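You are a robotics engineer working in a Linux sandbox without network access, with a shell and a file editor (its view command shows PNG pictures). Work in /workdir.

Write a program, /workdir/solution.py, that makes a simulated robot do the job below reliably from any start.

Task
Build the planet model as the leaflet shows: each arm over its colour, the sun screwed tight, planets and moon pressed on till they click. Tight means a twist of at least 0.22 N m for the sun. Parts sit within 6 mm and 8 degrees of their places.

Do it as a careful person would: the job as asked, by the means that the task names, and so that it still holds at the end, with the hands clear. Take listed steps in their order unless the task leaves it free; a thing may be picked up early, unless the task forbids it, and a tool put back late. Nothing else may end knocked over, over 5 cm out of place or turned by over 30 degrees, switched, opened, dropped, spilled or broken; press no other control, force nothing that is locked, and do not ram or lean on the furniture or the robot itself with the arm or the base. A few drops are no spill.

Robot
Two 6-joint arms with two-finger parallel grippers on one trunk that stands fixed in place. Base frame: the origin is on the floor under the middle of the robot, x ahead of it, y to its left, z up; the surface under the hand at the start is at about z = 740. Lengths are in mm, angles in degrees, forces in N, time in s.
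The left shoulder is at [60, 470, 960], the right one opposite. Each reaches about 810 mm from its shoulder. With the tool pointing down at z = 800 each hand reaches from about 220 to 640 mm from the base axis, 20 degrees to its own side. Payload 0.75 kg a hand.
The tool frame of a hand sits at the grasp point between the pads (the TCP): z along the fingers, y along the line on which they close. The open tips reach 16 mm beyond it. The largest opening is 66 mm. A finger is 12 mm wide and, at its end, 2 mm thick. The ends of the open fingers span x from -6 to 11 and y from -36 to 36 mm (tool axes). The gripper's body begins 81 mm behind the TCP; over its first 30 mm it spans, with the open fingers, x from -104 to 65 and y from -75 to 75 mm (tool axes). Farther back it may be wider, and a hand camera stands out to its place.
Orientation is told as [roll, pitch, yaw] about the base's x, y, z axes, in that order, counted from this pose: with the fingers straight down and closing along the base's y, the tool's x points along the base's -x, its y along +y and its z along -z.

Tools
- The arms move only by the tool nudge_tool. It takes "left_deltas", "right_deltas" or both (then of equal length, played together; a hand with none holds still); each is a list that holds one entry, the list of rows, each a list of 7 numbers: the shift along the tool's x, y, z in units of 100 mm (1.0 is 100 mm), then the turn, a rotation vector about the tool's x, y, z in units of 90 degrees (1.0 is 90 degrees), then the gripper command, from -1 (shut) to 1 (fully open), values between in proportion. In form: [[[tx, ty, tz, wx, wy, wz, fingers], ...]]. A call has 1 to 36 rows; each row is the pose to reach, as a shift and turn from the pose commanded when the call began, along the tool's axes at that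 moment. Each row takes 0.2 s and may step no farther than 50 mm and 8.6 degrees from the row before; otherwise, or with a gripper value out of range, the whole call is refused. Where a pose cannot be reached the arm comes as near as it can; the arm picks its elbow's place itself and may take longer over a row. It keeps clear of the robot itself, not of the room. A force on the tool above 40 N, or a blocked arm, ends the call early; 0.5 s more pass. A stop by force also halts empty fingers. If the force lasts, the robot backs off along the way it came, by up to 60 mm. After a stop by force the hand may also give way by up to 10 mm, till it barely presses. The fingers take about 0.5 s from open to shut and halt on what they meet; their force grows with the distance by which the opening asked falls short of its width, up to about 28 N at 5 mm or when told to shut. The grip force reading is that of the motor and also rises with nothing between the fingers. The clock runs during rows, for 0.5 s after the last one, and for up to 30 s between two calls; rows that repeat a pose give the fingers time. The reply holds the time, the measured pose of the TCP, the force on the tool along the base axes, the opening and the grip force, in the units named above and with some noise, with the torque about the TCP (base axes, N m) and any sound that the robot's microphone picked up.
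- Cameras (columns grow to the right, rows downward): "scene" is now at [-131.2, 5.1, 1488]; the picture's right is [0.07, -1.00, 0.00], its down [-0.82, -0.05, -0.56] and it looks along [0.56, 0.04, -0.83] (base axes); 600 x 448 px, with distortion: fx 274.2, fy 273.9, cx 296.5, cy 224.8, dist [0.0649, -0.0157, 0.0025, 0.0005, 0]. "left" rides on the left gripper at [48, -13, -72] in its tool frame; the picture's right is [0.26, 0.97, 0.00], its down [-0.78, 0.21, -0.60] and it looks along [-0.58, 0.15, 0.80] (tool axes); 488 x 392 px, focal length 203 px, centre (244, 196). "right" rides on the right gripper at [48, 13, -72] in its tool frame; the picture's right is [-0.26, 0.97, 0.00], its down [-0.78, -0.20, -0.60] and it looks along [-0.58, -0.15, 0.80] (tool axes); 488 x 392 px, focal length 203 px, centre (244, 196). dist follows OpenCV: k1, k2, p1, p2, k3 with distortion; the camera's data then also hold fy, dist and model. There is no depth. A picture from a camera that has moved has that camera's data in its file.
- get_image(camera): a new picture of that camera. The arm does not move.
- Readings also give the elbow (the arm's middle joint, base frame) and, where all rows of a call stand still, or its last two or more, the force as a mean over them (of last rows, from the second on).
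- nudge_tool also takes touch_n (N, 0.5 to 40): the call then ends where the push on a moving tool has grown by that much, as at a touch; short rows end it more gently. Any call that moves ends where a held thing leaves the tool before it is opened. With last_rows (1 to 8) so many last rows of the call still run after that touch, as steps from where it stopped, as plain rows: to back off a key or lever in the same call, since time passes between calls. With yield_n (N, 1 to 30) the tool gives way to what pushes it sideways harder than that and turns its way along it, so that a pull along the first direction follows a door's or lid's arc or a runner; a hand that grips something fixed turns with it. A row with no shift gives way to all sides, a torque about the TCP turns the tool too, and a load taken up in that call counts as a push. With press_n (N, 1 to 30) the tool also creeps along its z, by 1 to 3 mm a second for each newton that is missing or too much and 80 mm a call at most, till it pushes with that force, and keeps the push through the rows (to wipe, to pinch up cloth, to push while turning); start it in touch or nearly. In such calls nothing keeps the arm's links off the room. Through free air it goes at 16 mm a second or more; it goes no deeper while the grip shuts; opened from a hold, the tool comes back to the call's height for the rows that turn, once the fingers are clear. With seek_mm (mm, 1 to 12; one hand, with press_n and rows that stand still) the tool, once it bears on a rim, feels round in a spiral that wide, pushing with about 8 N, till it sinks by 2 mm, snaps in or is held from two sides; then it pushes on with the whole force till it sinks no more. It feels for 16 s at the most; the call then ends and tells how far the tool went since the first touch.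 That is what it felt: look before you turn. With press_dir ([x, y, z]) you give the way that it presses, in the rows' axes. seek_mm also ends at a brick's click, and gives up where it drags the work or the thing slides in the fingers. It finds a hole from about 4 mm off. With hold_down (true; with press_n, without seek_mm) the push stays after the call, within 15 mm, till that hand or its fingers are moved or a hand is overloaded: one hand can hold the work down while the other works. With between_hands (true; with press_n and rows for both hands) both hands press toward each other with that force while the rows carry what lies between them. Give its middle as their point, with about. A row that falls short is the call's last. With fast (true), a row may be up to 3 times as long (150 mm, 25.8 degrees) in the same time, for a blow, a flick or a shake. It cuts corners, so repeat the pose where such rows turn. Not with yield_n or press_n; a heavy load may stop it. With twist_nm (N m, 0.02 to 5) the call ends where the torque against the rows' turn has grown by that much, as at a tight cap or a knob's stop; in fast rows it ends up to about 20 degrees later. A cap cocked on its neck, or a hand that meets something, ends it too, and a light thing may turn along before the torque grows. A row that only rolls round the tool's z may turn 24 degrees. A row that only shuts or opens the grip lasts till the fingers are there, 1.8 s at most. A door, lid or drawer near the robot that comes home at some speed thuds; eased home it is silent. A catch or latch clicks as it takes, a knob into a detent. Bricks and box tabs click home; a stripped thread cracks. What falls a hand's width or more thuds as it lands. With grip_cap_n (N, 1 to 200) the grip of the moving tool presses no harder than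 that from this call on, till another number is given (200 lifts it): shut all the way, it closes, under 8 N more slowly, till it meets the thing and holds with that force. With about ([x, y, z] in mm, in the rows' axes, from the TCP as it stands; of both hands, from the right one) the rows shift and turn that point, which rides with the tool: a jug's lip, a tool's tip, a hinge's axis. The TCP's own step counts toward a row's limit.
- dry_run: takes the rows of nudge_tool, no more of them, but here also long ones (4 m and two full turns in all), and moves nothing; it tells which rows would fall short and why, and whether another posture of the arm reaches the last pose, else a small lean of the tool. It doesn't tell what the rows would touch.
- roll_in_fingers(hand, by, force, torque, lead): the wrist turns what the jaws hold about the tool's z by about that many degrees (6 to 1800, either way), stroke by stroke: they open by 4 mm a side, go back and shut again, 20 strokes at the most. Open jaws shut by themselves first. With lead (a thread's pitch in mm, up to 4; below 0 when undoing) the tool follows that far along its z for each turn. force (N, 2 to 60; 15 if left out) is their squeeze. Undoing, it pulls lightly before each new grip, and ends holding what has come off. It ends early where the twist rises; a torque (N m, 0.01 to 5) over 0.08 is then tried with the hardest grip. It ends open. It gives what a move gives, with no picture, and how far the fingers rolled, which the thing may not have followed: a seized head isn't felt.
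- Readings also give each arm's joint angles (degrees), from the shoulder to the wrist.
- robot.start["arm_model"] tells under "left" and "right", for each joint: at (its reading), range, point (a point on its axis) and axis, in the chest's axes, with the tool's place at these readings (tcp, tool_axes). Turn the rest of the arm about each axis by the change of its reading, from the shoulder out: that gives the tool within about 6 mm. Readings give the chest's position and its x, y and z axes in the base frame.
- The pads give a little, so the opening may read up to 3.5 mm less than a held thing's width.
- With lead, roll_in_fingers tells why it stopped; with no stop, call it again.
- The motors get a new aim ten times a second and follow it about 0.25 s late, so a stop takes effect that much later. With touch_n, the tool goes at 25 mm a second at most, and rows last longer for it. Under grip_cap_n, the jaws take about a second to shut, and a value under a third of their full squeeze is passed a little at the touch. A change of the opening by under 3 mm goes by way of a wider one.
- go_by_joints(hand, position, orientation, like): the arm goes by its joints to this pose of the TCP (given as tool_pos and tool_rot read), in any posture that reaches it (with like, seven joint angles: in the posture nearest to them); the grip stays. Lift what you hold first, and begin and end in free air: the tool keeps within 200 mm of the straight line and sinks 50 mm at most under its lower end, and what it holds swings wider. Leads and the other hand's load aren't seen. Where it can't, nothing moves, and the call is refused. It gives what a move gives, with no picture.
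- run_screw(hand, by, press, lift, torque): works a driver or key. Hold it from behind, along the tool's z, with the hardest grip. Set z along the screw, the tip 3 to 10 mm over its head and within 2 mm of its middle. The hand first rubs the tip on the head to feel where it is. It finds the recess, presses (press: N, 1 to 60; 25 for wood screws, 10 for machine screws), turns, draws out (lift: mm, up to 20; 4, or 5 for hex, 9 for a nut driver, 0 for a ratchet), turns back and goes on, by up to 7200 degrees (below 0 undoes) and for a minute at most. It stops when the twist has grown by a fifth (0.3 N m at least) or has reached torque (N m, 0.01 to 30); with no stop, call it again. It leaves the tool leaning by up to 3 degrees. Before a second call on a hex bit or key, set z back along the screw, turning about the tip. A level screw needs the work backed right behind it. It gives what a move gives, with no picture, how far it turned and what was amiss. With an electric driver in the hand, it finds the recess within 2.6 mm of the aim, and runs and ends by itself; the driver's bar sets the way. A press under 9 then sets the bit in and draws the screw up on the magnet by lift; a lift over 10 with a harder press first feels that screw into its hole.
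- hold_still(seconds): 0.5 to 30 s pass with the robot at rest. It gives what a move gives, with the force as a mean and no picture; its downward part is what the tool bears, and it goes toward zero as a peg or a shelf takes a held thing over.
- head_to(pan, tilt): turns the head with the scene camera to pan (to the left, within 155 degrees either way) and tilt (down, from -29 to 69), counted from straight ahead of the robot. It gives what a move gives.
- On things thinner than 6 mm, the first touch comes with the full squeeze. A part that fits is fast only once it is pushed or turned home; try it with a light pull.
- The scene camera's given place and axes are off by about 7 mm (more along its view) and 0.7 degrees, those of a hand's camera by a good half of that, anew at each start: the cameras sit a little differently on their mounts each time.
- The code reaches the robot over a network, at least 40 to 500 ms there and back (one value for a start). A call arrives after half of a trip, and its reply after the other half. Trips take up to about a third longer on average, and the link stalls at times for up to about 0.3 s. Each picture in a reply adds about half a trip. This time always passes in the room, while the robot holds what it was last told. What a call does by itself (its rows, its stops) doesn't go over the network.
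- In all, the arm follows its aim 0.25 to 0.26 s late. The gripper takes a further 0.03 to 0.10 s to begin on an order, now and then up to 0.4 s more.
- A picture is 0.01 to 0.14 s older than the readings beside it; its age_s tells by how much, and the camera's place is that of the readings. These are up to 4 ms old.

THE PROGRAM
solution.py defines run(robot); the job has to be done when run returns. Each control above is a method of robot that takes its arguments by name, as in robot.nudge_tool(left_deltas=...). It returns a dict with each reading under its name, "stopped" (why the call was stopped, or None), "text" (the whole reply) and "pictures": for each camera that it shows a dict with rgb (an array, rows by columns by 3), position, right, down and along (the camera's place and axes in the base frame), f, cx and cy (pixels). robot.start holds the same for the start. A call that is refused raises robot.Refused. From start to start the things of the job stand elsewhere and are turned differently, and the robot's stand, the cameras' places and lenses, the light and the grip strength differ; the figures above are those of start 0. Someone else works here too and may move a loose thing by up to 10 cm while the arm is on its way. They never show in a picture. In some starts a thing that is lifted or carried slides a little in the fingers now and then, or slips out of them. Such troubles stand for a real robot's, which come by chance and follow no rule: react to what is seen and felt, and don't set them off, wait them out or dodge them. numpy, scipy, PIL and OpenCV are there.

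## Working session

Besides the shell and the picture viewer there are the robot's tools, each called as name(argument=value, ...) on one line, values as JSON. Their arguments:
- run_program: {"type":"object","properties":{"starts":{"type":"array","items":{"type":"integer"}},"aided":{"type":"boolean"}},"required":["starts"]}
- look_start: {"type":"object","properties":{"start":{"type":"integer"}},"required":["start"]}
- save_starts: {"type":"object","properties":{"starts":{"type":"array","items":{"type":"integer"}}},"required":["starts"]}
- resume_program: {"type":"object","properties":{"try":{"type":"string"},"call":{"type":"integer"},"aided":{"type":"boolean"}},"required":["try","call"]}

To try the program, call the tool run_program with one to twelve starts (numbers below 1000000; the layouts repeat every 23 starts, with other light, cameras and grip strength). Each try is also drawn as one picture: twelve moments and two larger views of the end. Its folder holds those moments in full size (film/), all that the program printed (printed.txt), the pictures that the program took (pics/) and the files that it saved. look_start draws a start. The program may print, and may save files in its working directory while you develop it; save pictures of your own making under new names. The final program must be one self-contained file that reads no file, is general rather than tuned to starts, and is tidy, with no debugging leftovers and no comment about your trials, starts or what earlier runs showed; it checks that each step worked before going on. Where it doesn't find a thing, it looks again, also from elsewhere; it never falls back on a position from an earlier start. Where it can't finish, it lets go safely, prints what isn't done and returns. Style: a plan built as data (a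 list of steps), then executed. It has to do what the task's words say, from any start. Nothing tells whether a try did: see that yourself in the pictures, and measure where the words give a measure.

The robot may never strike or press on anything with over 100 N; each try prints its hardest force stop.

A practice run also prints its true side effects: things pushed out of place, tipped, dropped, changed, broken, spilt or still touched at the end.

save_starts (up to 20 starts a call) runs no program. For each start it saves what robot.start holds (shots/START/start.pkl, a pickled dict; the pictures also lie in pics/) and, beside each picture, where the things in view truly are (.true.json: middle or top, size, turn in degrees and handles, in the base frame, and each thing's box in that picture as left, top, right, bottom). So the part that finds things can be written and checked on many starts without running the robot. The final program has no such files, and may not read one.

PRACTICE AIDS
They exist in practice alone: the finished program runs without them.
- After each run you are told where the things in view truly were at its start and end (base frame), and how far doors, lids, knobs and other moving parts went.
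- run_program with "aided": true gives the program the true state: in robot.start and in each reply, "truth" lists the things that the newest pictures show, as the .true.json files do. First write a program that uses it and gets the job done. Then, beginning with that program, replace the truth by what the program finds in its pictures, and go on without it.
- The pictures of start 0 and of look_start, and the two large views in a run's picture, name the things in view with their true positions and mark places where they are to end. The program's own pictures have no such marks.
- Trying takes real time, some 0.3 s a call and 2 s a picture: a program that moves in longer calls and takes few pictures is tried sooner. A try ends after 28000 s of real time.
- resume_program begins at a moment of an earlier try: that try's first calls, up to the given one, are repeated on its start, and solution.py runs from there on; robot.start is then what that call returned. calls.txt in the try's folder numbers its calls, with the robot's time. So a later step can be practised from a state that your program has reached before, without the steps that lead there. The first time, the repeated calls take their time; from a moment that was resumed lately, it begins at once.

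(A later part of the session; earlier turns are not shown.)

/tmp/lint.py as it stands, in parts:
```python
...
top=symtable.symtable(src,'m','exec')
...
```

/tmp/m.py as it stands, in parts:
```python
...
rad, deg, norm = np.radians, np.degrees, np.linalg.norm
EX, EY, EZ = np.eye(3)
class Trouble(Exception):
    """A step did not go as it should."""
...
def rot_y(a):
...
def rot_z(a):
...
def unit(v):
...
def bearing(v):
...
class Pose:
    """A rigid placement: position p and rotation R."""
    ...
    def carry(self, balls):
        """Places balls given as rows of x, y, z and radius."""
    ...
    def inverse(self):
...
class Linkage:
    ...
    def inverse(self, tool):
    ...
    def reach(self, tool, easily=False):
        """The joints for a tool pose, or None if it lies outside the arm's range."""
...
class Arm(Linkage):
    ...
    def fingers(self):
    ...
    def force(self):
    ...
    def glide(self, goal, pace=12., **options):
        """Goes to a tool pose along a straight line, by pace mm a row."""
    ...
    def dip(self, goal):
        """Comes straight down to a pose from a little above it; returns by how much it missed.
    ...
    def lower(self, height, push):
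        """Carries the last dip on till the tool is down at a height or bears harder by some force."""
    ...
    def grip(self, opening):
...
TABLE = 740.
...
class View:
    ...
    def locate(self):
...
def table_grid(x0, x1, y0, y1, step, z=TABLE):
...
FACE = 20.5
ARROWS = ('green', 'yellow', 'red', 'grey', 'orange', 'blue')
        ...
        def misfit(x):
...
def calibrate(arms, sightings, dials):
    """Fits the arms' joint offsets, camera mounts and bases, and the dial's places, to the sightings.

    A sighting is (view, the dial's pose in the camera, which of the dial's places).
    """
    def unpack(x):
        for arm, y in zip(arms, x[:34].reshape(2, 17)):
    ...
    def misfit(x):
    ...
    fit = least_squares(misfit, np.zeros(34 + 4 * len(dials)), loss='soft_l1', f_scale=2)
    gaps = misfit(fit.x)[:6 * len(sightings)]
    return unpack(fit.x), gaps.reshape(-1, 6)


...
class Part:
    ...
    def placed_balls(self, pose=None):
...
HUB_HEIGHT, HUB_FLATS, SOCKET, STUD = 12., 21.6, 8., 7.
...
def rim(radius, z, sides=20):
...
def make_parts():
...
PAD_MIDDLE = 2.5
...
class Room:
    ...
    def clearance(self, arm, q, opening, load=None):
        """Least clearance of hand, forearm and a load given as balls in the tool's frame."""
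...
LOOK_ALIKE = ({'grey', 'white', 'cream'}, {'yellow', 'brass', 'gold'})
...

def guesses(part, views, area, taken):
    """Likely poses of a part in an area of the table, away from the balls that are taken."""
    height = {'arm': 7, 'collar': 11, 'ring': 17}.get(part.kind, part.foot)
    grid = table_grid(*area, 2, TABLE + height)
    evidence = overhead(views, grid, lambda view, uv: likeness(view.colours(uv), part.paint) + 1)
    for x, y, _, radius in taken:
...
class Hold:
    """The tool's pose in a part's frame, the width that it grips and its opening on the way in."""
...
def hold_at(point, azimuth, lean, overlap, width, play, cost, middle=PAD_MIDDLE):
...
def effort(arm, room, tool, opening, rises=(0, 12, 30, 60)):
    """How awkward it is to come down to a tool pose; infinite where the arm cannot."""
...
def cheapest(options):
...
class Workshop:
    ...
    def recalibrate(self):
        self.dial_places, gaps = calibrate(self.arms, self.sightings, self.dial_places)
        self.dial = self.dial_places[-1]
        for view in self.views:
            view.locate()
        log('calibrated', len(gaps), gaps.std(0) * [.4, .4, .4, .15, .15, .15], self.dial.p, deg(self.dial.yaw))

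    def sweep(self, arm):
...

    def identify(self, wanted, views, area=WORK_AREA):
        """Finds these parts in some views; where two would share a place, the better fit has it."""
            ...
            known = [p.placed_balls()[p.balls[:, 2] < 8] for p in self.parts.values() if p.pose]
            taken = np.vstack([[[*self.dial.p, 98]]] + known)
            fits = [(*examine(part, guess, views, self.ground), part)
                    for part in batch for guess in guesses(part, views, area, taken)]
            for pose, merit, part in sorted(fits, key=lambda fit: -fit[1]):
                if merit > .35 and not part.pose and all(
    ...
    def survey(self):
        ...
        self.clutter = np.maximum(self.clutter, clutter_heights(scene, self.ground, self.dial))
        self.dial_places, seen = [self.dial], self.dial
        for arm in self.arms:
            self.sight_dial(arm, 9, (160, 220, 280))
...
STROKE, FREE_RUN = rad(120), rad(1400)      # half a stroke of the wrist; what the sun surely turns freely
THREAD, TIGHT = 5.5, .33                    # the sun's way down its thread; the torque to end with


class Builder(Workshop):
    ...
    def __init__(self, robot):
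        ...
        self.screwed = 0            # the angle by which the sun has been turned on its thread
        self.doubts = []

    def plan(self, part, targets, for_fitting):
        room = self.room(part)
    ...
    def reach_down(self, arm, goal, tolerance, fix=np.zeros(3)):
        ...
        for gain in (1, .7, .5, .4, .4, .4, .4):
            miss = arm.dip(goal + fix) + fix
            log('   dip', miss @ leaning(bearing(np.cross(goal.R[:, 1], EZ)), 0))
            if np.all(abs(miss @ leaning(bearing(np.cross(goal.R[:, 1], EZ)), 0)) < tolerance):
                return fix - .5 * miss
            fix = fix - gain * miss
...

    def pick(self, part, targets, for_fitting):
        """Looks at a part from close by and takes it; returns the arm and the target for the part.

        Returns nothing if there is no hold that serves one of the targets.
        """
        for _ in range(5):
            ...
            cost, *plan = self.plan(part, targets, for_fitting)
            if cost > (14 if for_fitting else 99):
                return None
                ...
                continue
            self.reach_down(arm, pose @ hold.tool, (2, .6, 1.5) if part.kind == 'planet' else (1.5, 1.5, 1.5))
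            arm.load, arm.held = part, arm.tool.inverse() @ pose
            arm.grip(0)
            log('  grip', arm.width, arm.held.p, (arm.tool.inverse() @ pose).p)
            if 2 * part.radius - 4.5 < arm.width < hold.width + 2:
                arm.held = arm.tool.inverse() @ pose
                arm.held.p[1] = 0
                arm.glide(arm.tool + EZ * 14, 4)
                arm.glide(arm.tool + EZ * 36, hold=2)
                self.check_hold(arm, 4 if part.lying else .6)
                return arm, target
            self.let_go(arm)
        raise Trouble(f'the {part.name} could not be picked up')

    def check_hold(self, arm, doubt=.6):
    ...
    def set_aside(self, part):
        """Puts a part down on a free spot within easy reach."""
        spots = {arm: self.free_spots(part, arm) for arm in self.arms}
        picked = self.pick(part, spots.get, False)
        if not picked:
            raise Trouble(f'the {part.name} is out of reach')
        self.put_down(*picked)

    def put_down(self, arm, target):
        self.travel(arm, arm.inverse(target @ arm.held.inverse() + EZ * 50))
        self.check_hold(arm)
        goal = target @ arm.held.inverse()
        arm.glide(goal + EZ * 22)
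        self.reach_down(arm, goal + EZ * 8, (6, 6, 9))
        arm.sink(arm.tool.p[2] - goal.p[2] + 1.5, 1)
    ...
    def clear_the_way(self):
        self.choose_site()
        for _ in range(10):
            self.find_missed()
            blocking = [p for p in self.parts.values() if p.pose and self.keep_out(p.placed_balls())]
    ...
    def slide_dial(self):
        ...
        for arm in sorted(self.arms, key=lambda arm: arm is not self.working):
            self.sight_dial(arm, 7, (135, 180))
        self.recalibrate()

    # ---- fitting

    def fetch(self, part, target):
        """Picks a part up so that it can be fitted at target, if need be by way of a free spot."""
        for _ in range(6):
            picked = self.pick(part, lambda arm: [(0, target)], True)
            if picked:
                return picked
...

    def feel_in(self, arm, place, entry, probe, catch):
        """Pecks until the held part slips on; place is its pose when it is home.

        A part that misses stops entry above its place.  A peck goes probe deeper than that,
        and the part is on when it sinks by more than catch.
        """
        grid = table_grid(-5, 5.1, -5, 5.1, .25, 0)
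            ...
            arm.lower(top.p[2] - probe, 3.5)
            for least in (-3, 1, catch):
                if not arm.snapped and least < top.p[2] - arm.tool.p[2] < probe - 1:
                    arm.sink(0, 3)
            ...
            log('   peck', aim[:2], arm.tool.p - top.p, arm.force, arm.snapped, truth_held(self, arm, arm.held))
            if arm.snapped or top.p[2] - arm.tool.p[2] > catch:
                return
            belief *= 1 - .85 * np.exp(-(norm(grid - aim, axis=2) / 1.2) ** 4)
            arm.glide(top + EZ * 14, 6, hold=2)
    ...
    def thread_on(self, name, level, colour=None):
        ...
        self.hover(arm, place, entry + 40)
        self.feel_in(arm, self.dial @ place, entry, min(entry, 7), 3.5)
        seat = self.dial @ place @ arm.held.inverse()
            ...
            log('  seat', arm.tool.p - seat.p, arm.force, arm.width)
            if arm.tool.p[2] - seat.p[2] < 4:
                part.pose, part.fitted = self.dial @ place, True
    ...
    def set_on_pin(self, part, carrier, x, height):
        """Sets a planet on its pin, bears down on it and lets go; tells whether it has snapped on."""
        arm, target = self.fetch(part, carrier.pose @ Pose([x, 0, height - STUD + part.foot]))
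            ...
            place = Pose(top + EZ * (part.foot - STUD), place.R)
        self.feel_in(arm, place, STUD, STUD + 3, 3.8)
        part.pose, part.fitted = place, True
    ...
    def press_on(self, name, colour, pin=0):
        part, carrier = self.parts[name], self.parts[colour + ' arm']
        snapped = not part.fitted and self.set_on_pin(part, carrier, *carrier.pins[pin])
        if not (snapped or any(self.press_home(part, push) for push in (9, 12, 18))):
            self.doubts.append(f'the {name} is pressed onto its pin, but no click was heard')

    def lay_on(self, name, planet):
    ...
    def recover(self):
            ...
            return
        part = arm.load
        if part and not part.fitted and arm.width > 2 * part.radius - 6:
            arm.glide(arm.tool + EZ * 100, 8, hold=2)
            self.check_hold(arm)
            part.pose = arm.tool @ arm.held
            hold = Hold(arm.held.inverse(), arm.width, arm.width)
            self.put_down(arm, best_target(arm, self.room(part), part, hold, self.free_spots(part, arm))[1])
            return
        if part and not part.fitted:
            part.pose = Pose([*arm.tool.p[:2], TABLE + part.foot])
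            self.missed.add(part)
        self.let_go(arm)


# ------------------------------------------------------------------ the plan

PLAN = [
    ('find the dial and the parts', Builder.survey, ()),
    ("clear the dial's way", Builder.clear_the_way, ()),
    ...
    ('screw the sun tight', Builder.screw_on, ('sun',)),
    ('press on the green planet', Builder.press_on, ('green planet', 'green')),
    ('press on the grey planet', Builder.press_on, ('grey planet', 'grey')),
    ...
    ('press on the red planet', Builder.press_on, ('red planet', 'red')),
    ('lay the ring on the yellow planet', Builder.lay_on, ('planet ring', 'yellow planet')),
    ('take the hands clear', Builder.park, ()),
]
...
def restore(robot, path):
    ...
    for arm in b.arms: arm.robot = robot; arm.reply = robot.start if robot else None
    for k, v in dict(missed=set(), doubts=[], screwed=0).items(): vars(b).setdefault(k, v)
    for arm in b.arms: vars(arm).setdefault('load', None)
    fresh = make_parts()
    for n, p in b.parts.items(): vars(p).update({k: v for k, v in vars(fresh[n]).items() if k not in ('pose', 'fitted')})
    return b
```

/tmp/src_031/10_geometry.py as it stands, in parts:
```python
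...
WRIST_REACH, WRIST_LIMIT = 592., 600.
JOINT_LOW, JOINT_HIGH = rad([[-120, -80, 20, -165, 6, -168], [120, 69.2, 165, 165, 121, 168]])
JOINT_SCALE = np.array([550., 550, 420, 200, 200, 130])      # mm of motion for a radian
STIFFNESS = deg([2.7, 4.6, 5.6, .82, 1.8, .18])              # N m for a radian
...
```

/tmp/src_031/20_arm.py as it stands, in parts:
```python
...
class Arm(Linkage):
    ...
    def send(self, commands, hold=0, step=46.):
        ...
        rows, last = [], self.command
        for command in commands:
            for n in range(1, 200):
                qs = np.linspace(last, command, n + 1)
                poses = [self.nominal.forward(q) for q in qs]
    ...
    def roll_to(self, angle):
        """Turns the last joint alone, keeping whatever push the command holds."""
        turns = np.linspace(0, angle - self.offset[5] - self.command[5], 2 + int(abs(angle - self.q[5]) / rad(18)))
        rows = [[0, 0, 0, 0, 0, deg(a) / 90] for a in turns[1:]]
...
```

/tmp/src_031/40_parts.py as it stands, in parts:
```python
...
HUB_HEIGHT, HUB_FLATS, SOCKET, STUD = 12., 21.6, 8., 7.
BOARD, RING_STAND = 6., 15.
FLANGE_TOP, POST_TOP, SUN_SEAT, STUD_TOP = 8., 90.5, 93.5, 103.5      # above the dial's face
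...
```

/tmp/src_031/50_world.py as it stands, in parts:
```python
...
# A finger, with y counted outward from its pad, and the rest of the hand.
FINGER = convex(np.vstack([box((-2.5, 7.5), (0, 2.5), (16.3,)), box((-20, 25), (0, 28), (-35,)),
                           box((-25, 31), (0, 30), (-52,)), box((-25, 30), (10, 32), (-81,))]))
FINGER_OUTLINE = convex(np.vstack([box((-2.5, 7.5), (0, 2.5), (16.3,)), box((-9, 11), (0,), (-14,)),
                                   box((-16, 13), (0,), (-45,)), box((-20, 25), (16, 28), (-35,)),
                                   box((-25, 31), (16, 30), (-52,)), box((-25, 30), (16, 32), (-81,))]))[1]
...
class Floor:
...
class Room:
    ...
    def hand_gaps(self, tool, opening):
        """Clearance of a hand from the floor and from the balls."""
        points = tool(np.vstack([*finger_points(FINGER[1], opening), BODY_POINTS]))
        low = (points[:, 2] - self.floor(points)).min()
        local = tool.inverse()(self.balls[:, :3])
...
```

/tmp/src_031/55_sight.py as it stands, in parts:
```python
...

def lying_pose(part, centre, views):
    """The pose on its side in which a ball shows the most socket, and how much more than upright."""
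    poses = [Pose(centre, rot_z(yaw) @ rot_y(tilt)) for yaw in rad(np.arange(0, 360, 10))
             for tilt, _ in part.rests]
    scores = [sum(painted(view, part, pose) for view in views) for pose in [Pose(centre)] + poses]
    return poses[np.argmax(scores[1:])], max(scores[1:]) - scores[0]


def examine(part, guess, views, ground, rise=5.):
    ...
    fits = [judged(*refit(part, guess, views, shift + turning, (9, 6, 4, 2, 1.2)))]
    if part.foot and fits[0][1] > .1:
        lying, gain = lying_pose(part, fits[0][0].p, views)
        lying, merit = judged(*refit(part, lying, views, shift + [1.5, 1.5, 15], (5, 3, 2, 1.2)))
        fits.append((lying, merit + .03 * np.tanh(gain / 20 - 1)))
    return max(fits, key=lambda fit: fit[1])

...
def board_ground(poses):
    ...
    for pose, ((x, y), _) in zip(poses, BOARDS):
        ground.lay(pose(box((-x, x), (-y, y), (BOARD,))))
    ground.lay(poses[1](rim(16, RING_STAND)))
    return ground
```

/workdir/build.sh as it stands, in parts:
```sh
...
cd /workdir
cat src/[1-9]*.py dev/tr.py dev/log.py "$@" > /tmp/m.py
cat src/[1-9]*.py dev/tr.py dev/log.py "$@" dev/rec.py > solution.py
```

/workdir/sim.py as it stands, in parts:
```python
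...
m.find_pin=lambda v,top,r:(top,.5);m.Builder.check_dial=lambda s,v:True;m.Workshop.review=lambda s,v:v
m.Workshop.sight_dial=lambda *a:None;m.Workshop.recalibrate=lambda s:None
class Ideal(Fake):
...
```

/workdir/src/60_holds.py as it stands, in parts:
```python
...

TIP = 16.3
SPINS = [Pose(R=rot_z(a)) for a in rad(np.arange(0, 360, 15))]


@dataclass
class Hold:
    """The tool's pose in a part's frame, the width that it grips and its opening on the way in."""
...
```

View /workdir/v/a.png

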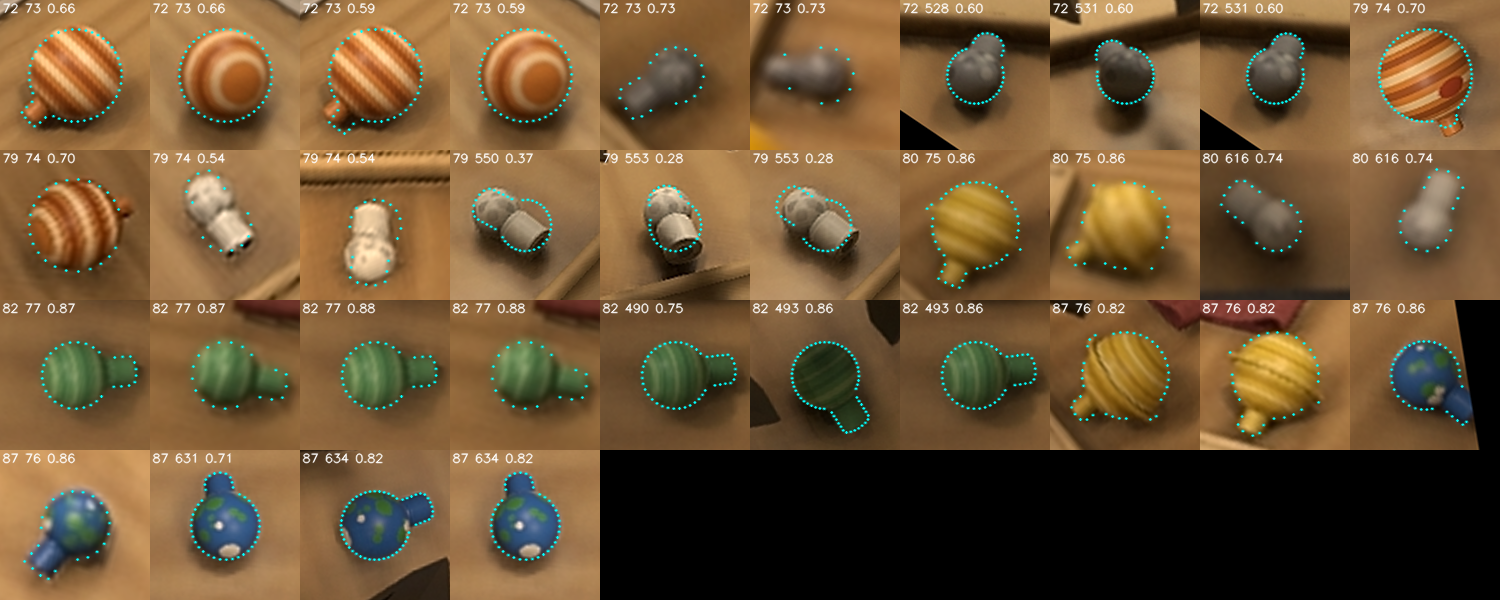

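```bash
cd /workdir; python3 - <<'E'
from sub import sub
sub('src/55_sight.py','''def lying_pose(part, centre, views):
    """The pose on its side in which a ball shows the most socket, and how much more than upright."""
    poses = [Pose(centre, rot_z(yaw) @ rot_y(tilt)) for yaw in rad(np.arange(0, 360, 10))
             for tilt, _ in part.rests]
    scores = [sum(painted(view, part, pose) for view in views) for pose in [Pose(centre)] + poses]
    return poses[np.argmax(scores[1:])], max(scores[1:]) - scores[0]
''','''def lying_poses(part, centre, views):
    """Likely poses of a ball on its side, each with its tilt's doubt and a bonus for the socket seen.

    A big ball may lie with its socket in the air; a small one is easily taken end for end.
    """
    steady = [tilt for tilt, _ in part.rests]
    loose = np.arange(steady[0] + .25, 2.6, .25) if part.radius > 15 else []
    upright, found = sum(painted(view, part, Pose(centre)) for view in views), []
    for tilts, doubt, cost in ((steady, 1.5, 0), (loose, 8, .04)):
        poses = [Pose(centre, rot_z(yaw) @ rot_y(tilt)) for yaw in rad(np.arange(0, 360, 10)) for tilt in tilts]
        gains = [sum(painted(view, part, pose) for view in views) - upright for pose in poses]
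        if poses:
            found.append((poses[np.argmax(gains)], doubt, .03 * np.tanh(max(gains) / 20 - 1) - cost))
    if part.radius < 9:
        pose, doubt, bonus = found[0]
        found.append((Pose(pose(-EZ * SOCKET), rot_z(np.pi) @ pose.R), doubt, bonus))
    return found
''')
sub('src/55_sight.py','''    if part.foot and fits[0][1] > .1:
        lying, gain = lying_pose(part, fits[0][0].p, views)
        lying, merit = judged(*refit(part, lying, views, shift + [1.5, 1.5, 15], (5, 3, 2, 1.2)))
        fits.append((lying, merit + .03 * np.tanh(gain / 20 - 1)))
''','''    for lying, doubt, bonus in lying_poses(part, fits[0][0].p, views) if part.foot and fits[0][1] > .1 else ():
        lying, merit = judged(*refit(part, lying, views, shift + [doubt, doubt, 15], (5, 3, 2, 1.2)))
        fits.append((lying, merit + bonus))
''')
E
./build.sh; cat > t45.py <<'E'
from rp import *
import sys
P=make_parts();S=[]
for f in sorted(glob.glob('v/fits_031*.pkl'))[int(sys.argv[1])::2]:
    H,X=pickle.load(open(f,'rb'))
    S+=[dict(x,run=f[-6:-4]) for x in X if P[x['name']].foot and x['T'] and norm(x['r'][0].p-x['T']['centre'])<20]
t=time.time()
for s in S:
    p=P[s['name']];pose,merit=examine(p,s['guess'],s['views'],lambda q:s['z'],s['rise']);o=s['r']
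    if s['T']['tilt']>20 or pose.tilt>.1 or o[0].tilt>.1: print(s['run'],s['n'],s['name'],len(s['views']),round(o[1],2),'->',round(merit,2),deg([bearing(o[0].R[:,2]),o[0].tilt]).round(),deg([bearing(pose.R[:,2]),pose.tilt]).round(),s['T']['tilt'])
print(len(S),(time.time()-t)/len(S))
E
python3 t45.py 0 & python3 t45.py 1; wait
```

```text
79 74 orange planet 2 0.7 -> 0.75 [ 9. 55.] [ 8. 84.] 82
79 74 white moon 4 0.54 -> 0.81 [-100.   82.] [86. 82.] 82
79 550 white moon 1 0.37 -> 0.59 [-94.  82.] [89. 82.] 82
79 553 white moon 2 0.28 -> 0.58 [-99.  82.] [88. 82.] 82
82 77 green planet 4 0.87 -> 0.87 [99. 72.] [99. 72.] 71
82 77 green planet 4 0.88 -> 0.88 [100.  72.] [100.  72.] 71
82 490 green planet 1 0.75 -> 0.75 [100.  72.] [100.  72.] 71
82 493 green planet 2 0.86 -> 0.86 [100.  72.] [100.  72.] 71
87 76 yellow planet 3 0.82 -> 0.82 [-102.   56.] [-102.   56.] 57
87 76 blue planet 4 0.86 -> 0.86 [ 2. 70.] [ 2. 70.] 70
87 179 orange planet 3 0.72 -> 0.72 [-146.   55.] [-146.   55.] 0
87 631 blue planet 1 0.71 -> 0.71 [ 2. 70.] [ 2. 70.] 70
87 634 blue planet 2 0.82 -> 0.82 [ 2. 70.] [ 2. 70.] 70
80 0.17054686248302459
72 73 orange planet 4 0.66 -> 0.66 [-112.   55.] [-112.   55.] 61
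72 73 orange planet 4 0.59 -> 0.59 [-96.  55.] [-96.  55.] 61
72 73 grey planet 3 0.73 -> 0.73 [-101.   79.] [-101.   79.] 78
72 528 grey planet 1 0.6 -> 0.6 [-98.  79.] [-98.  79.] 78
72 531 grey planet 2 0.6 -> 0.6 [-97.  79.] [-97.  79.] 78
80 75 yellow planet 4 0.86 -> 0.86 [-73.  56.] [-73.  56.] 57
80 616 white moon 4 0.74 -> 0.74 [-132.   82.] [-132.   82.] 82
74 0.19795853705019564
```

```bash
cd /workdir; cat > t46.py <<'E'
from rp import *
import sys
for d in sorted(glob.glob('runs/0[23]*')):
    if not os.path.exists(d+'/rec.pkl') or 'start25' in d and '023' not in d: continue
    f=open(d+'/rec.pkl','rb');T={};i=-1;tools={};seen={}
    while True:
        try: n,kw,r=pickle.load(f)
        except Exception: break
        i+=1
        if isinstance(r,str): continue
        near=dict(tools)
        for s in('left','right'):
            if s+'_tool_pos' in r: tools[s]=np.array(r[s+'_tool_pos'])
        for k,t in things(r).items():
            c=np.array(t['centre'],float)
            if k in T and norm(c-T[k][0])>12 and abs(c[2]-T[k][0][2])<3 and c[2]<810 and not seen.get(k):
                if all(norm(p-x)>60 for p,x in [(near[s],T[k][0]) for s in near]) : print(d,i,'last seen',T[k][1],k,T[k][0],c,'yaw',T[k][2],t['yaw'],{s:round(norm(p-c)) for s,p in tools.items()},r.get('clock'))
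            if any(norm(p-c)<45 for p in tools.values()): seen[k]=1
            T[k]=(c,i,t['yaw'])
E
python3 t46.py | cut -c1-220
```

```text
Traceback (most recent call last):
  File "/workdir/t46.py", line 19, in <module>
    T[k]=(c,i,t['yaw'])
              ~^^^^^^^
KeyError: 'yaw'
```

```bash
cd /workdir; sed -i "s/t\['yaw'\]/t.get('yaw')/g" t46.py; python3 t46.py | cut -c1-220
```

```text
runs/031_start88 314 last seen 313 brass collar [662.  84. 747.] [666. 108. 747.] yaw -21.0 -20.0 {'left': 80, 'right': 792} 691.6
runs/031_start88 315 last seen 314 brass collar [666. 108. 747.] [674. 158. 747.] yaw -20.0 -19.0 {'left': 91, 'right': 836} 693.5
```

```bash
cd /workdir; python3 - <<'E'
from sub import sub
# ---- command range, snapped
sub('src/20_arm.py','''JOINT_LOW, JOINT_HIGH = rad([[-120, -80, 20, -165, 6, -168], [120, 69.2, 165, 165, 121, 168]])
''','''JOINT_LOW, JOINT_HIGH = rad([[-120, -80, 20, -158, 6, -165], [120, 69.2, 165, 158, 121, 165]])
COMMAND_RANGE = rad([[-174, -103, 14, -174, -104, -174], [174, 69.9, 177, 174, 125.5, 174]])
''') if 'JOINT_LOW, JOINT_HIGH =' in open('src/20_arm.py').read() else sub('src/10_geometry.py','''JOINT_LOW, JOINT_HIGH = rad([[-120, -80, 20, -165, 6, -168], [120, 69.2, 165, 165, 121, 168]])
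''','''JOINT_LOW, JOINT_HIGH = rad([[-120, -80, 20, -158, 6, -165], [120, 69.2, 165, 158, 121, 165]])
COMMAND_RANGE = rad([[-174, -103, 14, -174, -104, -174], [174, 69.9, 177, 174, 125.5, 174]])
''')
sub('src/20_arm.py','''        for command in commands:
            for n in range(1, 200):''','''        for command in commands:
            command = np.clip(command, *COMMAND_RANGE)
            for n in range(1, 200):''')
sub('src/20_arm.py','''        turns = np.linspace(0, angle - self.offset[5] - self.command[5], 2 + int(abs(angle - self.q[5]) / rad(18)))''','''        turns = np.linspace(0, angle - self.offset[5] - self.command[5], 2 + int(abs(angle - self.q[5]) / rad(18)))''')
# ---- rim
sub('src/55_sight.py','''        ground.lay(pose(box((-x, x), (-y, y), (BOARD,))))
''','''        for grown, height in ((1, BOARD_RIM), (-7, BOARD)):
            ground.lay(pose(box((-x - grown, x + grown), (-y - grown, y + grown), (height,))))
''')
sub('src/40_parts.py','BOARD, RING_STAND = 6., 15.','BOARD, BOARD_RIM, RING_STAND = 6., 10.5, 15.')
sub('src/50_world.py','''        """Clearance of a hand from the floor and from the balls."""
        points = tool(np.vstack([*finger_points(FINGER[1], opening), BODY_POINTS]))
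''','''        """Clearance of a hand from the floor, also as the fingertips begin to close, and from the balls."""
        points = tool(np.vstack([*finger_points(FINGER[1], opening), *finger_points(FINGERTIP, max(opening - 9, 0)),
                                 BODY_POINTS]))
''')
sub('src/50_world.py','''FINGER = convex(np.vstack([box((-2.5, 7.5), (0, 2.5), (16.3,)), box((-20, 25), (0, 28), (-35,)),
                           box((-25, 31), (0, 30), (-52,)), box((-25, 30), (10, 32), (-81,))]))
FINGER_OUTLINE = convex(np.vstack([box((-2.5, 7.5), (0, 2.5), (16.3,)), box((-9, 11), (0,), (-14,)),
''','''TIP = 16.3
FINGERTIP = box((-2.5, 7.5), (0, 2.5), (TIP,))
FINGER = convex(np.vstack([FINGERTIP, box((-20, 25), (0, 28), (-35,)),
                           box((-25, 31), (0, 30), (-52,)), box((-25, 30), (10, 32), (-81,))]))
FINGER_OUTLINE = convex(np.vstack([FINGERTIP, box((-9, 11), (0,), (-14,)),
''')
sub('src/60_holds.py','TIP = 16.3\n','')
E
grep -n "COMMAND_RANGE" src/*.py; cat dev/fake.py | head -60
```

```text
src/10_geometry.py:117:COMMAND_RANGE = rad([[-174, -103, 14, -174, -104, -174], [174, 69.9, 177, 174, 125.5, 174]])
src/20_arm.py:94:            command = np.clip(command, *COMMAND_RANGE)
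# kinematic stand-in for checking plans without the simulator
import pickle,numpy as np
from scipy.spatial.transform import Rotation
class Fake:
    class Refused(Exception): pass
    def __init__(s,m,start):
        s.m=m;s.start=pickle.load(open(f'/workdir/shots/{start}/start.pkl','rb'));s.T={k:m.read_tool(s.start,k) for k in('left','right')};s.t=0;s.n=0;s.zmin=1e9
        s.M={k:s.T[k].inverse()@m.read_camera(s.start['pictures'][k]) for k in s.T}
    def rep(s):
        r=dict(s.start,stopped=None,text='')
        for k,T in s.T.items(): r[k+'_tool_pos']=T.p;r[k+'_tool_rot']=Rotation.from_matrix(T.R@s.m.FINGERS_DOWN).as_euler('xyz',degrees=True)
        return r
    def nudge_tool(s,**kw):
        for k in s.T:
            if k+'_deltas' in kw:
                T=s.T[k]
                for d in kw[k+'_deltas'][0]:
                    d=np.array(d);s.T[k]=T@s.m.Pose(d[:3]*100,s.m.turn(d[3:6]*np.pi/2));s.t+=.2;s.zmin=min(s.zmin,s.T[k].p[2])
        s.t+=.7;return s.rep()
    def head_to(s,**kw): return s.rep()
    def go_by_joints(s,**kw): return s.rep()
    def get_image(s,camera):
        s.n+=1;p=dict(s.start['pictures'][camera])
        if camera!='scene':
            C=s.T[camera]@s.M[camera];p.update(position=C.p,right=C.R[:,0],down=C.R[:,1],along=C.R[:,2])
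        return {'pictures':{camera:p}}
```

```bash
cd /workdir; python3 - <<'E'
from sub import sub
B='src/80_build.py'
sub(B,'''THREAD, TIGHT = 5.5, .33                    # the sun's way down its thread; the torque to end with
''','''THREAD, TIGHT = 5.5, .33                    # the sun's way down its thread; the torque to end with
TOUCH = 7.                                  # the force that shows a touch, above the joints' friction
''')
sub(B,'''        self.doubts = []

''','''        self.pressed, self.doubts = set(), []

''')
sub(B,'''            miss = arm.dip(goal + fix) + fix
''','''            miss = arm.dip(goal + fix) + fix
            if arm.force[2] > TOUCH:
                miss[2] = min(miss[2], 0)
''')
sub(B,'''    def pick(self, part, targets, for_fitting):
        """Looks at a part from close by and takes it; returns the arm and the target for the part.

        Returns nothing if there is no hold that serves one of the targets.
        """''','''    def pick(self, part, targets, for_fitting, limit):
        """Looks at a part from close by and takes it; returns the arm and the target for the part.

        Returns nothing if no hold serves one of the targets at a cost under the limit.
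        """''')
sub(B,"            if cost > (14 if for_fitting else 99):","            if cost > limit:")
sub(B,'''            self.reach_down(arm, pose @ hold.tool, (2, .6, 1.5) if part.kind == 'planet' else (1.5, 1.5, 1.5))
            arm.load, arm.held = part, arm.tool.inverse() @ pose
            arm.grip(0)
            log('  grip', arm.width, arm.held.p, (arm.tool.inverse() @ pose).p)
            if 2 * part.radius - 4.5 < arm.width < hold.width + 2:
                arm.held = arm.tool.inverse() @ pose
                arm.held.p[1] = 0
                arm.glide(arm.tool + EZ * 14, 4)
                arm.glide(arm.tool + EZ * 36, hold=2)
                self.check_hold(arm, 4 if part.lying else .6)
                return arm, target
            self.let_go(arm)
        raise Trouble(f'the {part.name} could not be picked up')
''','''            if self.grasp(arm, part, hold):
                return arm, target
        raise Trouble(f'the {part.name} could not be picked up')

    def grasp(self, arm, part, hold):
        """Comes down on a part, grips and lifts it; tells whether it is in the fingers."""
        goal = part.pose @ hold.tool
        self.reach_down(arm, goal, (2, .6, 1.5) if part.kind == 'planet' else (1.5, 1.5, 1.5))
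        if arm.force[2] > TOUCH and arm.tool.p[2] - goal.p[2] > 3:
            log('  blocked', arm.tool.p - goal.p, arm.force)
            tips = [[PAD_MIDDLE, side * (arm.opening / 2 + 1), TIP + 2, 2] for side in (1, -1)]
            self.pegs = np.vstack([self.pegs, arm.tool.carry(tips)])
            arm.glide(arm.tool + EZ * 50, hold=2)
            return False
        arm.load, arm.held, arm.snapped = part, arm.tool.inverse() @ part.pose, False
        arm.grip(0)
        log('  grip', arm.width, arm.held.p, (arm.tool.inverse() @ part.pose).p, arm.force)
        if not 2 * part.radius - 4.5 < arm.width < hold.width + 2:
            self.let_go(arm)
            return False
        arm.held = arm.tool.inverse() @ part.pose
        arm.held.p[1] = 0
        arm.glide(arm.tool + EZ * 14, 4)
        arm.glide(arm.tool + EZ * 36, hold=2)
        self.check_hold(arm, 4 if part.lying else .6)
        return True
''')
sub(B,'''        """Puts a part down on a free spot within easy reach."""
        spots = {arm: self.free_spots(part, arm) for arm in self.arms}
        picked = self.pick(part, spots.get, False)
        if not picked:
            raise Trouble(f'the {part.name} is out of reach')
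        self.put_down(*picked)

    def put_down(self, arm, target):
        self.travel(arm, arm.inverse(target @ arm.held.inverse() + EZ * 50))
        self.check_hold(arm)
        goal = target @ arm.held.inverse()
        arm.glide(goal + EZ * 22)
''','''        """Puts a part down on a free spot within easy reach, or at least drags it nearer."""
        spots = {arm: self.free_spots(part, arm) for arm in self.arms}
        far = min(norm((part.pose.p - arm.base.p)[:2]) for arm in self.arms) > 710
        picked = self.pick(part, spots.get, False, 16 if far else 99)
        if picked:
            self.put_down(*picked)
        elif far:
            self.draw_near(part)

    def draw_near(self, part):
        """Bears on a part with the fingertips and drags it toward the shoulder; a ball rolls under them."""
        room, options = self.room(part), []
        opening, stroke = (part.radius, 1.6 * part.radius) if part.foot else (0, 45)
        for arm, lean, angle in product(self.arms, rad(np.arange(40, 62, 2)), rad([35, 25, 15])):
            inward = unit((arm.base.p - part.pose.p) * [1, 1, 0])
            point = (.87 * part.radius * (EZ * np.cos(angle) - inward * np.sin(angle)) if part.foot else
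                     EZ * part.hole[0, 2] + inward * (part.radius - 6 * angle / rad(35)))
            tool = hold_at(point, bearing(-inward), lean, 0, 0, 0, 0, FINGERTIP[:, 0].max()).tool
            options.append((effort(arm, room, tool + part.pose.p, opening) ** .5 - 20 * angle, arm, tool, inward))
        cost, arm, tool, inward = cheapest(options)
        if cost == np.inf:
            raise Trouble(f'the {part.name} is out of reach')
        log('drag', part.name, arm.side, cost, deg(arm.inverse(tool + part.pose.p)).round())
        views = self.side_view(arm, part, tool + part.pose.p)
        arm.opening = opening
        self.travel(arm, arm.inverse(tool + part.pose.p + EZ * 45))
        pose, merit = examine(part, part.pose, views + [arm.view()], self.ground, 1.5)
        log('  seen', pose.p - part.pose.p, merit, truth_gap(self, part, pose))
        if merit > .3 and norm(pose.p - part.pose.p) < 6:
            touch = tool + pose.p
            self.reach_down(arm, touch + EZ * 5, (2, 2, 2))
            arm.lower(touch.p[2] - 4, 3)
            log('  touch', arm.tool.p - touch.p, arm.force)
            arm.glide(arm.tool + inward * stroke, 4, force=3 * inward - 4 * EZ, hold=1)
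            log('  dragged', arm.tool.p - touch.p, arm.force, truth_gap(self, part, pose))
            arm.glide(arm.tool + EZ * 50, hold=2)
        self.search(part)

    def put_down(self, arm, target=None):
        """Sets the held part down at a target, or wherever it can if the hand does not reach that."""
        for _ in range(3):
            if not target or arm.reach(target @ arm.held.inverse()) is None:
                hold = Hold(arm.held.inverse(), arm.width, arm.width)
                cost, target = best_target(arm, self.room(arm.load), arm.load, hold, self.free_spots(arm.load, arm))
                if cost == np.inf:
                    raise Trouble(f'there is no place to put the {arm.load.name} down')
            self.travel(arm, arm.inverse(target @ arm.held.inverse() + EZ * 50))
            self.check_hold(arm)
            goal = target @ arm.held.inverse()
            if arm.reach(goal) is not None:
                break
        arm.glide(goal + EZ * 22)
''')
sub(B,'''        for _ in range(6):
            picked = self.pick(part, lambda arm: [(0, target)], True)
''','''        for limit in [3.5] * (part.kind == 'planet') + [14] * 6:
            picked = self.pick(part, lambda arm: [(0, target)], True, limit)
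''')
sub(B,'''    def feel_in(self, arm, place, entry, probe, catch):
        """Pecks until the held part slips on; place is its pose when it is home.

        A part that misses stops entry above its place.  A peck goes probe deeper than that,
        and the part is on when it sinks by more than catch.
        """''','''    def feel_in(self, arm, place, entry, probe, catch=np.inf):
        """Pecks until the held part slips on; place is its pose when it is home.

        A part that misses stops entry above its place.  A peck goes probe deeper than that,
        and the part is on when it snaps, or sinks by more than catch.
        """''')
sub(B,'''        for _ in range(10):
            aim = grid''','''        for _ in range(7):
            aim = grid''')
sub(B,'''            for least in (-3, 1, catch):
''','''            for least in (-3, 1, probe / 2):
''')
sub(B,'''            if arm.snapped or top.p[2] - arm.tool.p[2] > catch:
                return
''','''            if arm.load.kind == 'sun':
                self.check_hold(arm)
            if arm.snapped or place.p[2] + entry - (arm.tool @ arm.held).p[2] > catch:
                return
''')
sub(B,"self.feel_in(arm, self.dial @ place, entry, min(entry, 7), 3.5)","self.feel_in(arm, self.dial @ place, entry, 10, 6)")
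sub(B,"if arm.tool.p[2] - seat.p[2] < 4:","if arm.tool.p[2] - seat.p[2] < 5:")
sub(B,'''        """Sets a planet on its pin, bears down on it and lets go; tells whether it has snapped on."""''','''        """Presses a planet onto its pin till it snaps, and lets go; tells whether it has stayed snapped on."""''')
sub(B,"self.feel_in(arm, place, STUD, STUD + 3, 3.8)","self.feel_in(arm, place, STUD, STUD + 3)")
sub(B,'''        snapped = not part.fitted and self.set_on_pin(part, carrier, *carrier.pins[pin])
        if not (snapped or any(self.press_home(part, push) for push in (9, 12, 18))):
            self.doubts.append(f'the {name} is pressed onto its pin, but no click was heard')
''','''        if part.fitted and part in self.pressed:
            self.inspect(self.working, part)
            return
        snapped = not part.fitted and self.set_on_pin(part, carrier, *carrier.pins[pin])
        if not (snapped or any(self.press_home(part, push) for push in (9, 12, 18))):
            self.doubts.append(f'the {name} came loose again and did not click a second time')
        self.pressed.add(part)
''')
s=open(B).read();i=s.index("        part = arm.load\n        if part and not part.fitted and")
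open(B,'w').write(s[:i]+'''        part = arm.load
        if part and not part.fitted and arm.width < 2 * part.radius - 6:
            part.pose, arm.load = Pose([*arm.tool.p[:2], TABLE + part.foot]), None
            self.missed.add(part)
        balls = arm.load.placed_balls(arm.held) if arm.load else None
        hemmed = self.room(arm.load).clearance(arm, arm.q, arm.width, balls) < 20
        if arm.load and not part.fitted:
            if hemmed:
                arm.glide(arm.tool + EZ * 100, 8, hold=2)
            self.check_hold(arm)
            self.put_down(arm)
        elif hemmed:
            self.let_go(arm)
''')
sub(B,'''            self.sight_dial(arm, 7, (135, 180))
        self.recalibrate()
''','''            self.sight_dial(arm, 7, (135, 180))
        self.recalibrate()
        if norm(self.site - self.dial.p) > 25:
            raise Trouble('the dial is not at its site')
        self.ground.lay(self.dial(rim(100, 0, 40)))
''')
S='src/70_shop.py'
sub(S,'''        self.dial_places, gaps = calibrate(self.arms, self.sightings, self.dial_places)
        self.dial = self.dial_places[-1]
        for view in self.views:
            view.locate()
        log('calibrated', len(gaps), gaps.std(0) * [.4, .4, .4, .15, .15, .15], self.dial.p, deg(self.dial.yaw))
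''','''        """Calibrates on all sightings; those of the dial's last place are dropped if they disagree."""
        places, gaps = calibrate(self.arms, self.sightings, self.dial_places)
        log('calibrated', len(gaps), np.sort(gaps)[-4:], places[-1].p, deg(places[-1].yaw))
        if (gaps > 3).sum() > 2:
            self.sightings = [sighting for sighting in self.sightings if sighting[2] < len(places) - 1]
            self.dial_places = calibrate(self.arms, self.sightings, self.dial_places[:-1])[0]
            raise Trouble('the dial has moved while it was looked at')
        self.dial_places, self.dial = places, places[-1]
        for view in self.views:
            view.locate()
''')
sub('src/30_view.py','''    A sighting is (view, the dial's pose in the camera, which of the dial's places).
''','''    A sighting is (view, the dial's pose in the camera, which of the dial's places).
    Returns the places and how far off each sighting is.
''')
sub('src/30_view.py','''    gaps = misfit(fit.x)[:6 * len(sightings)]
    return unpack(fit.x), gaps.reshape(-1, 6)
''','''    gaps = misfit(fit.x)[:6 * len(sightings)].reshape(-1, 6)
    return unpack(fit.x), .4 * norm(gaps[:, :3], axis=1)
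''')
sub(S,'''        self.dial_places, seen = [self.dial], self.dial
''','''        self.views, self.sightings, self.dial_places, seen = [], [], [self.dial], self.dial
''')
sub(S,'''            taken = np.vstack([[[*self.dial.p, 98]]] + known)
            fits = [(*examine(part, guess, views, self.ground), part)
                    for part in batch for guess in guesses(part, views, area, taken)]
''','''            fits = [(*examine(part, guess, views, self.ground), part) for part in batch
                    for guess in guesses(part, views, area, self.ground, np.vstack([self.look_alikes(part)] + known))]
''')
sub(S,'''    def identify(self, wanted''','''    def look_alikes(self, part):
        """Balls over what might pass for a part: all the dial till it stands at its site, then one arrow."""
        if self.ground(self.dial.p) < TABLE + FACE - 5:
            return [[*self.dial.p, 98]]
        paint = 'yellow' if part.paint in LOOK_ALIKE[1] else 'grey' if part.paint in LOOK_ALIKE[0] else part.paint
        arrow = self.dial @ Pose(R=rot_z(ARROWS.index(paint) * np.pi / 3))
        return arrow.carry([[0, 0, 0, 20], [45, 0, 0, 8], [60, 0, 0, 3]])

    def identify(self, wanted''')
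G='src/55_sight.py'
sub(G,'''def guesses(part, views, area, taken):
    """Likely poses of a part in an area of the table, away from the balls that are taken."""
    height = {'arm': 7, 'collar': 11, 'ring': 17}.get(part.kind, part.foot)
    grid = table_grid(*area, 2, TABLE + height)
''','''def guesses(part, views, area, ground, taken):
    """Likely poses of a part in an area of the table, away from the balls that are taken."""
    height = {'arm': 7, 'collar': 11, 'ring': 17}.get(part.kind, part.foot)
    grid = table_grid(*area, 2, TABLE + height)
    grid[ground(grid) > TABLE + RING_STAND + 2] += EZ * FACE
''')
P='src/90_plan.py'
sub(P,'''PLAN = [
''','''PLANETS = [('green planet', 'green'), ('grey planet', 'grey'), ('white moon', 'blue', 1), ('blue planet', 'blue'),
           ('yellow planet', 'yellow'), ('orange planet', 'orange'), ('red planet', 'red')]
# A step that finds its part already fitted checks it by sight.
PLAN = [
''')
s=open(P).read();i=s.index("    ('press on the green planet'");j=s.index("    ('lay the ring")
s=s[:i]+"    *((f'press on the {planet[0]}', Builder.press_on, planet) for planet in PLANETS),\n"+s[j:]
s=s.replace("""    ('take the hands clear'""","""    *((f'see that the {planet[0]} is still on', Builder.press_on, planet)
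      for planet in PLANETS if planet[0] != 'yellow planet'),
    ('see that the ring is still on', Builder.lay_on, ('planet ring', 'yellow planet')),
    ('take the hands clear'""")
open(P,'w').write(s)
sub('dev/log.py',"dict(missed=set(), doubts=[], screwed=0)","dict(missed=set(), doubts=[], screwed=0, pressed=set())")
sub('dev/log.py',"    fresh = make_parts()\n","""    h = b.ground.height; m = ((h > 741) & (h < 758)).astype('u1')
    if not np.any(abs(h - 750.5) < .1): h[(m > 0) & (cv2.erode(m, np.ones((7, 7))) == 0)] = 750.5
    if len(b.dial_places) > 1: b.ground.lay(b.dial(rim(100, 0, 40)))
    fresh = make_parts()
""")
E
./build.sh; python3 dev/lint.py /tmp/m.py | grep -v "unused local"; sed -i 's/lambda s:None/lambda s:None/' sim.py; time (python3 sim.py "[70,72,79,80]" "range(1)" 0 & python3 sim.py "[82,86,87,88]" "range(1)" 0; wait)
```

```text
unused globals ['EX', '_', 'field', 'heard', 'restore', 'run', 'truth_now']
unused methods []
82 0 7s robot 884s picks 18 maxcost 6.0 {'green planet': ([645.0, -443.0, 748.0], 100)} [] The planet model is built.
86 0 6s robot 888s picks 18 maxcost 10.6 {} [] The planet model is built.
87 0 9s robot 955s picks 20 maxcost 4.4 {'yellow planet': ([563.0, -358.0, 759.0], -102), 'blue planet': ([374.0, -181.0, 750.0], 1)} [] The planet model is built.
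88 0 7s robot 905s picks 18 maxcost 7.8 {} [] The planet model is built.Traceback (most recent call last):
  File "/workdir/sim.py", line 29, in <module>
    R,b=setup(layout,seed,float(sys.argv[3]));out=io.StringIO();t=time.time();m.LOGF[0]=None;m.checkpoint=lambda *a:None
        ~~~~~^^^^^^^^^^^^^^^^^^^^^^^^^^^^^^^^
  File "/workdir/sim.py", line 22, in setup
    if p.kind=='planet' and (p.lying and seed or rng.random()<lie and b.ground(p.pose.p)==740):
                             ^^^^^^^
  File "/tmp/m.py", line 609, in lying
    return bool(self.pose.tilt > .3)
                ^^^^^^^^^^^^^^
AttributeError: 'NoneType' object has no attribute 'tilt'

real	0m28.856s
user	0m29.117s
sys	0m0.213s
```

```bash
cd /workdir && ls && wc -l src/*.py dev/*.py && cat build.sh
```

```text
an1.py
an10.py
an11.py
an12.py
an2.py
an3.py
an4.py
an5.py
an6.py
an7.py
an8.py
an9.py
build.sh
cal3.pkl
crop.py
dev
ds.py
fitgmm.py
lay.py
ls_truth.py
mont.py
pics
plot_layouts.py
recal.py
rp.py
runs
shots
sim.py
solution.py
src
start0
sub.py
t1.py
t10.py
t11.py
t12.py
t13.py
t14.py
t15.py
t16.py
t17.py
t18.py
t19.py
t2.py
t20.py
t21.py
t22.py
t23.py
t24.py
t25.py
t26.py
t27.py
t28.py
t29.py
t3.py
t30.py
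t31.py
t32.py
t33.py
t34.py
t35.py
t36.py
t37.py
t38.py
t39.py
t4.py
t40.py
t41.py
t42.py
t43.py
t44.py
t45.py
t46.py
t5.py
t6.py
t7.py
t8.py
t9.py
tl.py
v
   168 src/10_geometry.py
   189 src/20_arm.py
   206 src/30_view.py
   103 src/40_parts.py
   150 src/50_world.py
   333 src/55_sight.py
   103 src/60_holds.py
   220 src/70_shop.py
   536 src/80_build.py
    53 src/90_plan.py
    31 dev/base0.py
    39 dev/base1.py
    26 dev/base2.py
    70 dev/base3.py
    26 dev/fake.py
    27 dev/kin.py
    16 dev/lint.py
    63 dev/log.py
    28 dev/rec.py
    26 dev/replay.py
     8 dev/t_a.py
    25 dev/t_body.py
    39 dev/t_pl.py
    24 dev/t_pl2.py
     7 dev/t_r.py
    22 dev/t_stud.py
    21 dev/t_sun.py
    38 dev/t_sun2.py
    59 dev/t_survey.py
    89 dev/t_survey2.py
    36 dev/t_w.py
     7 dev/tr.py
  2788 total
#!/bin/bash
cd /workdir
cat src/[1-9]*.py dev/tr.py dev/log.py "$@" > /tmp/m.py
cat src/[1-9]*.py dev/tr.py dev/log.py "$@" dev/rec.py > solution.py
```

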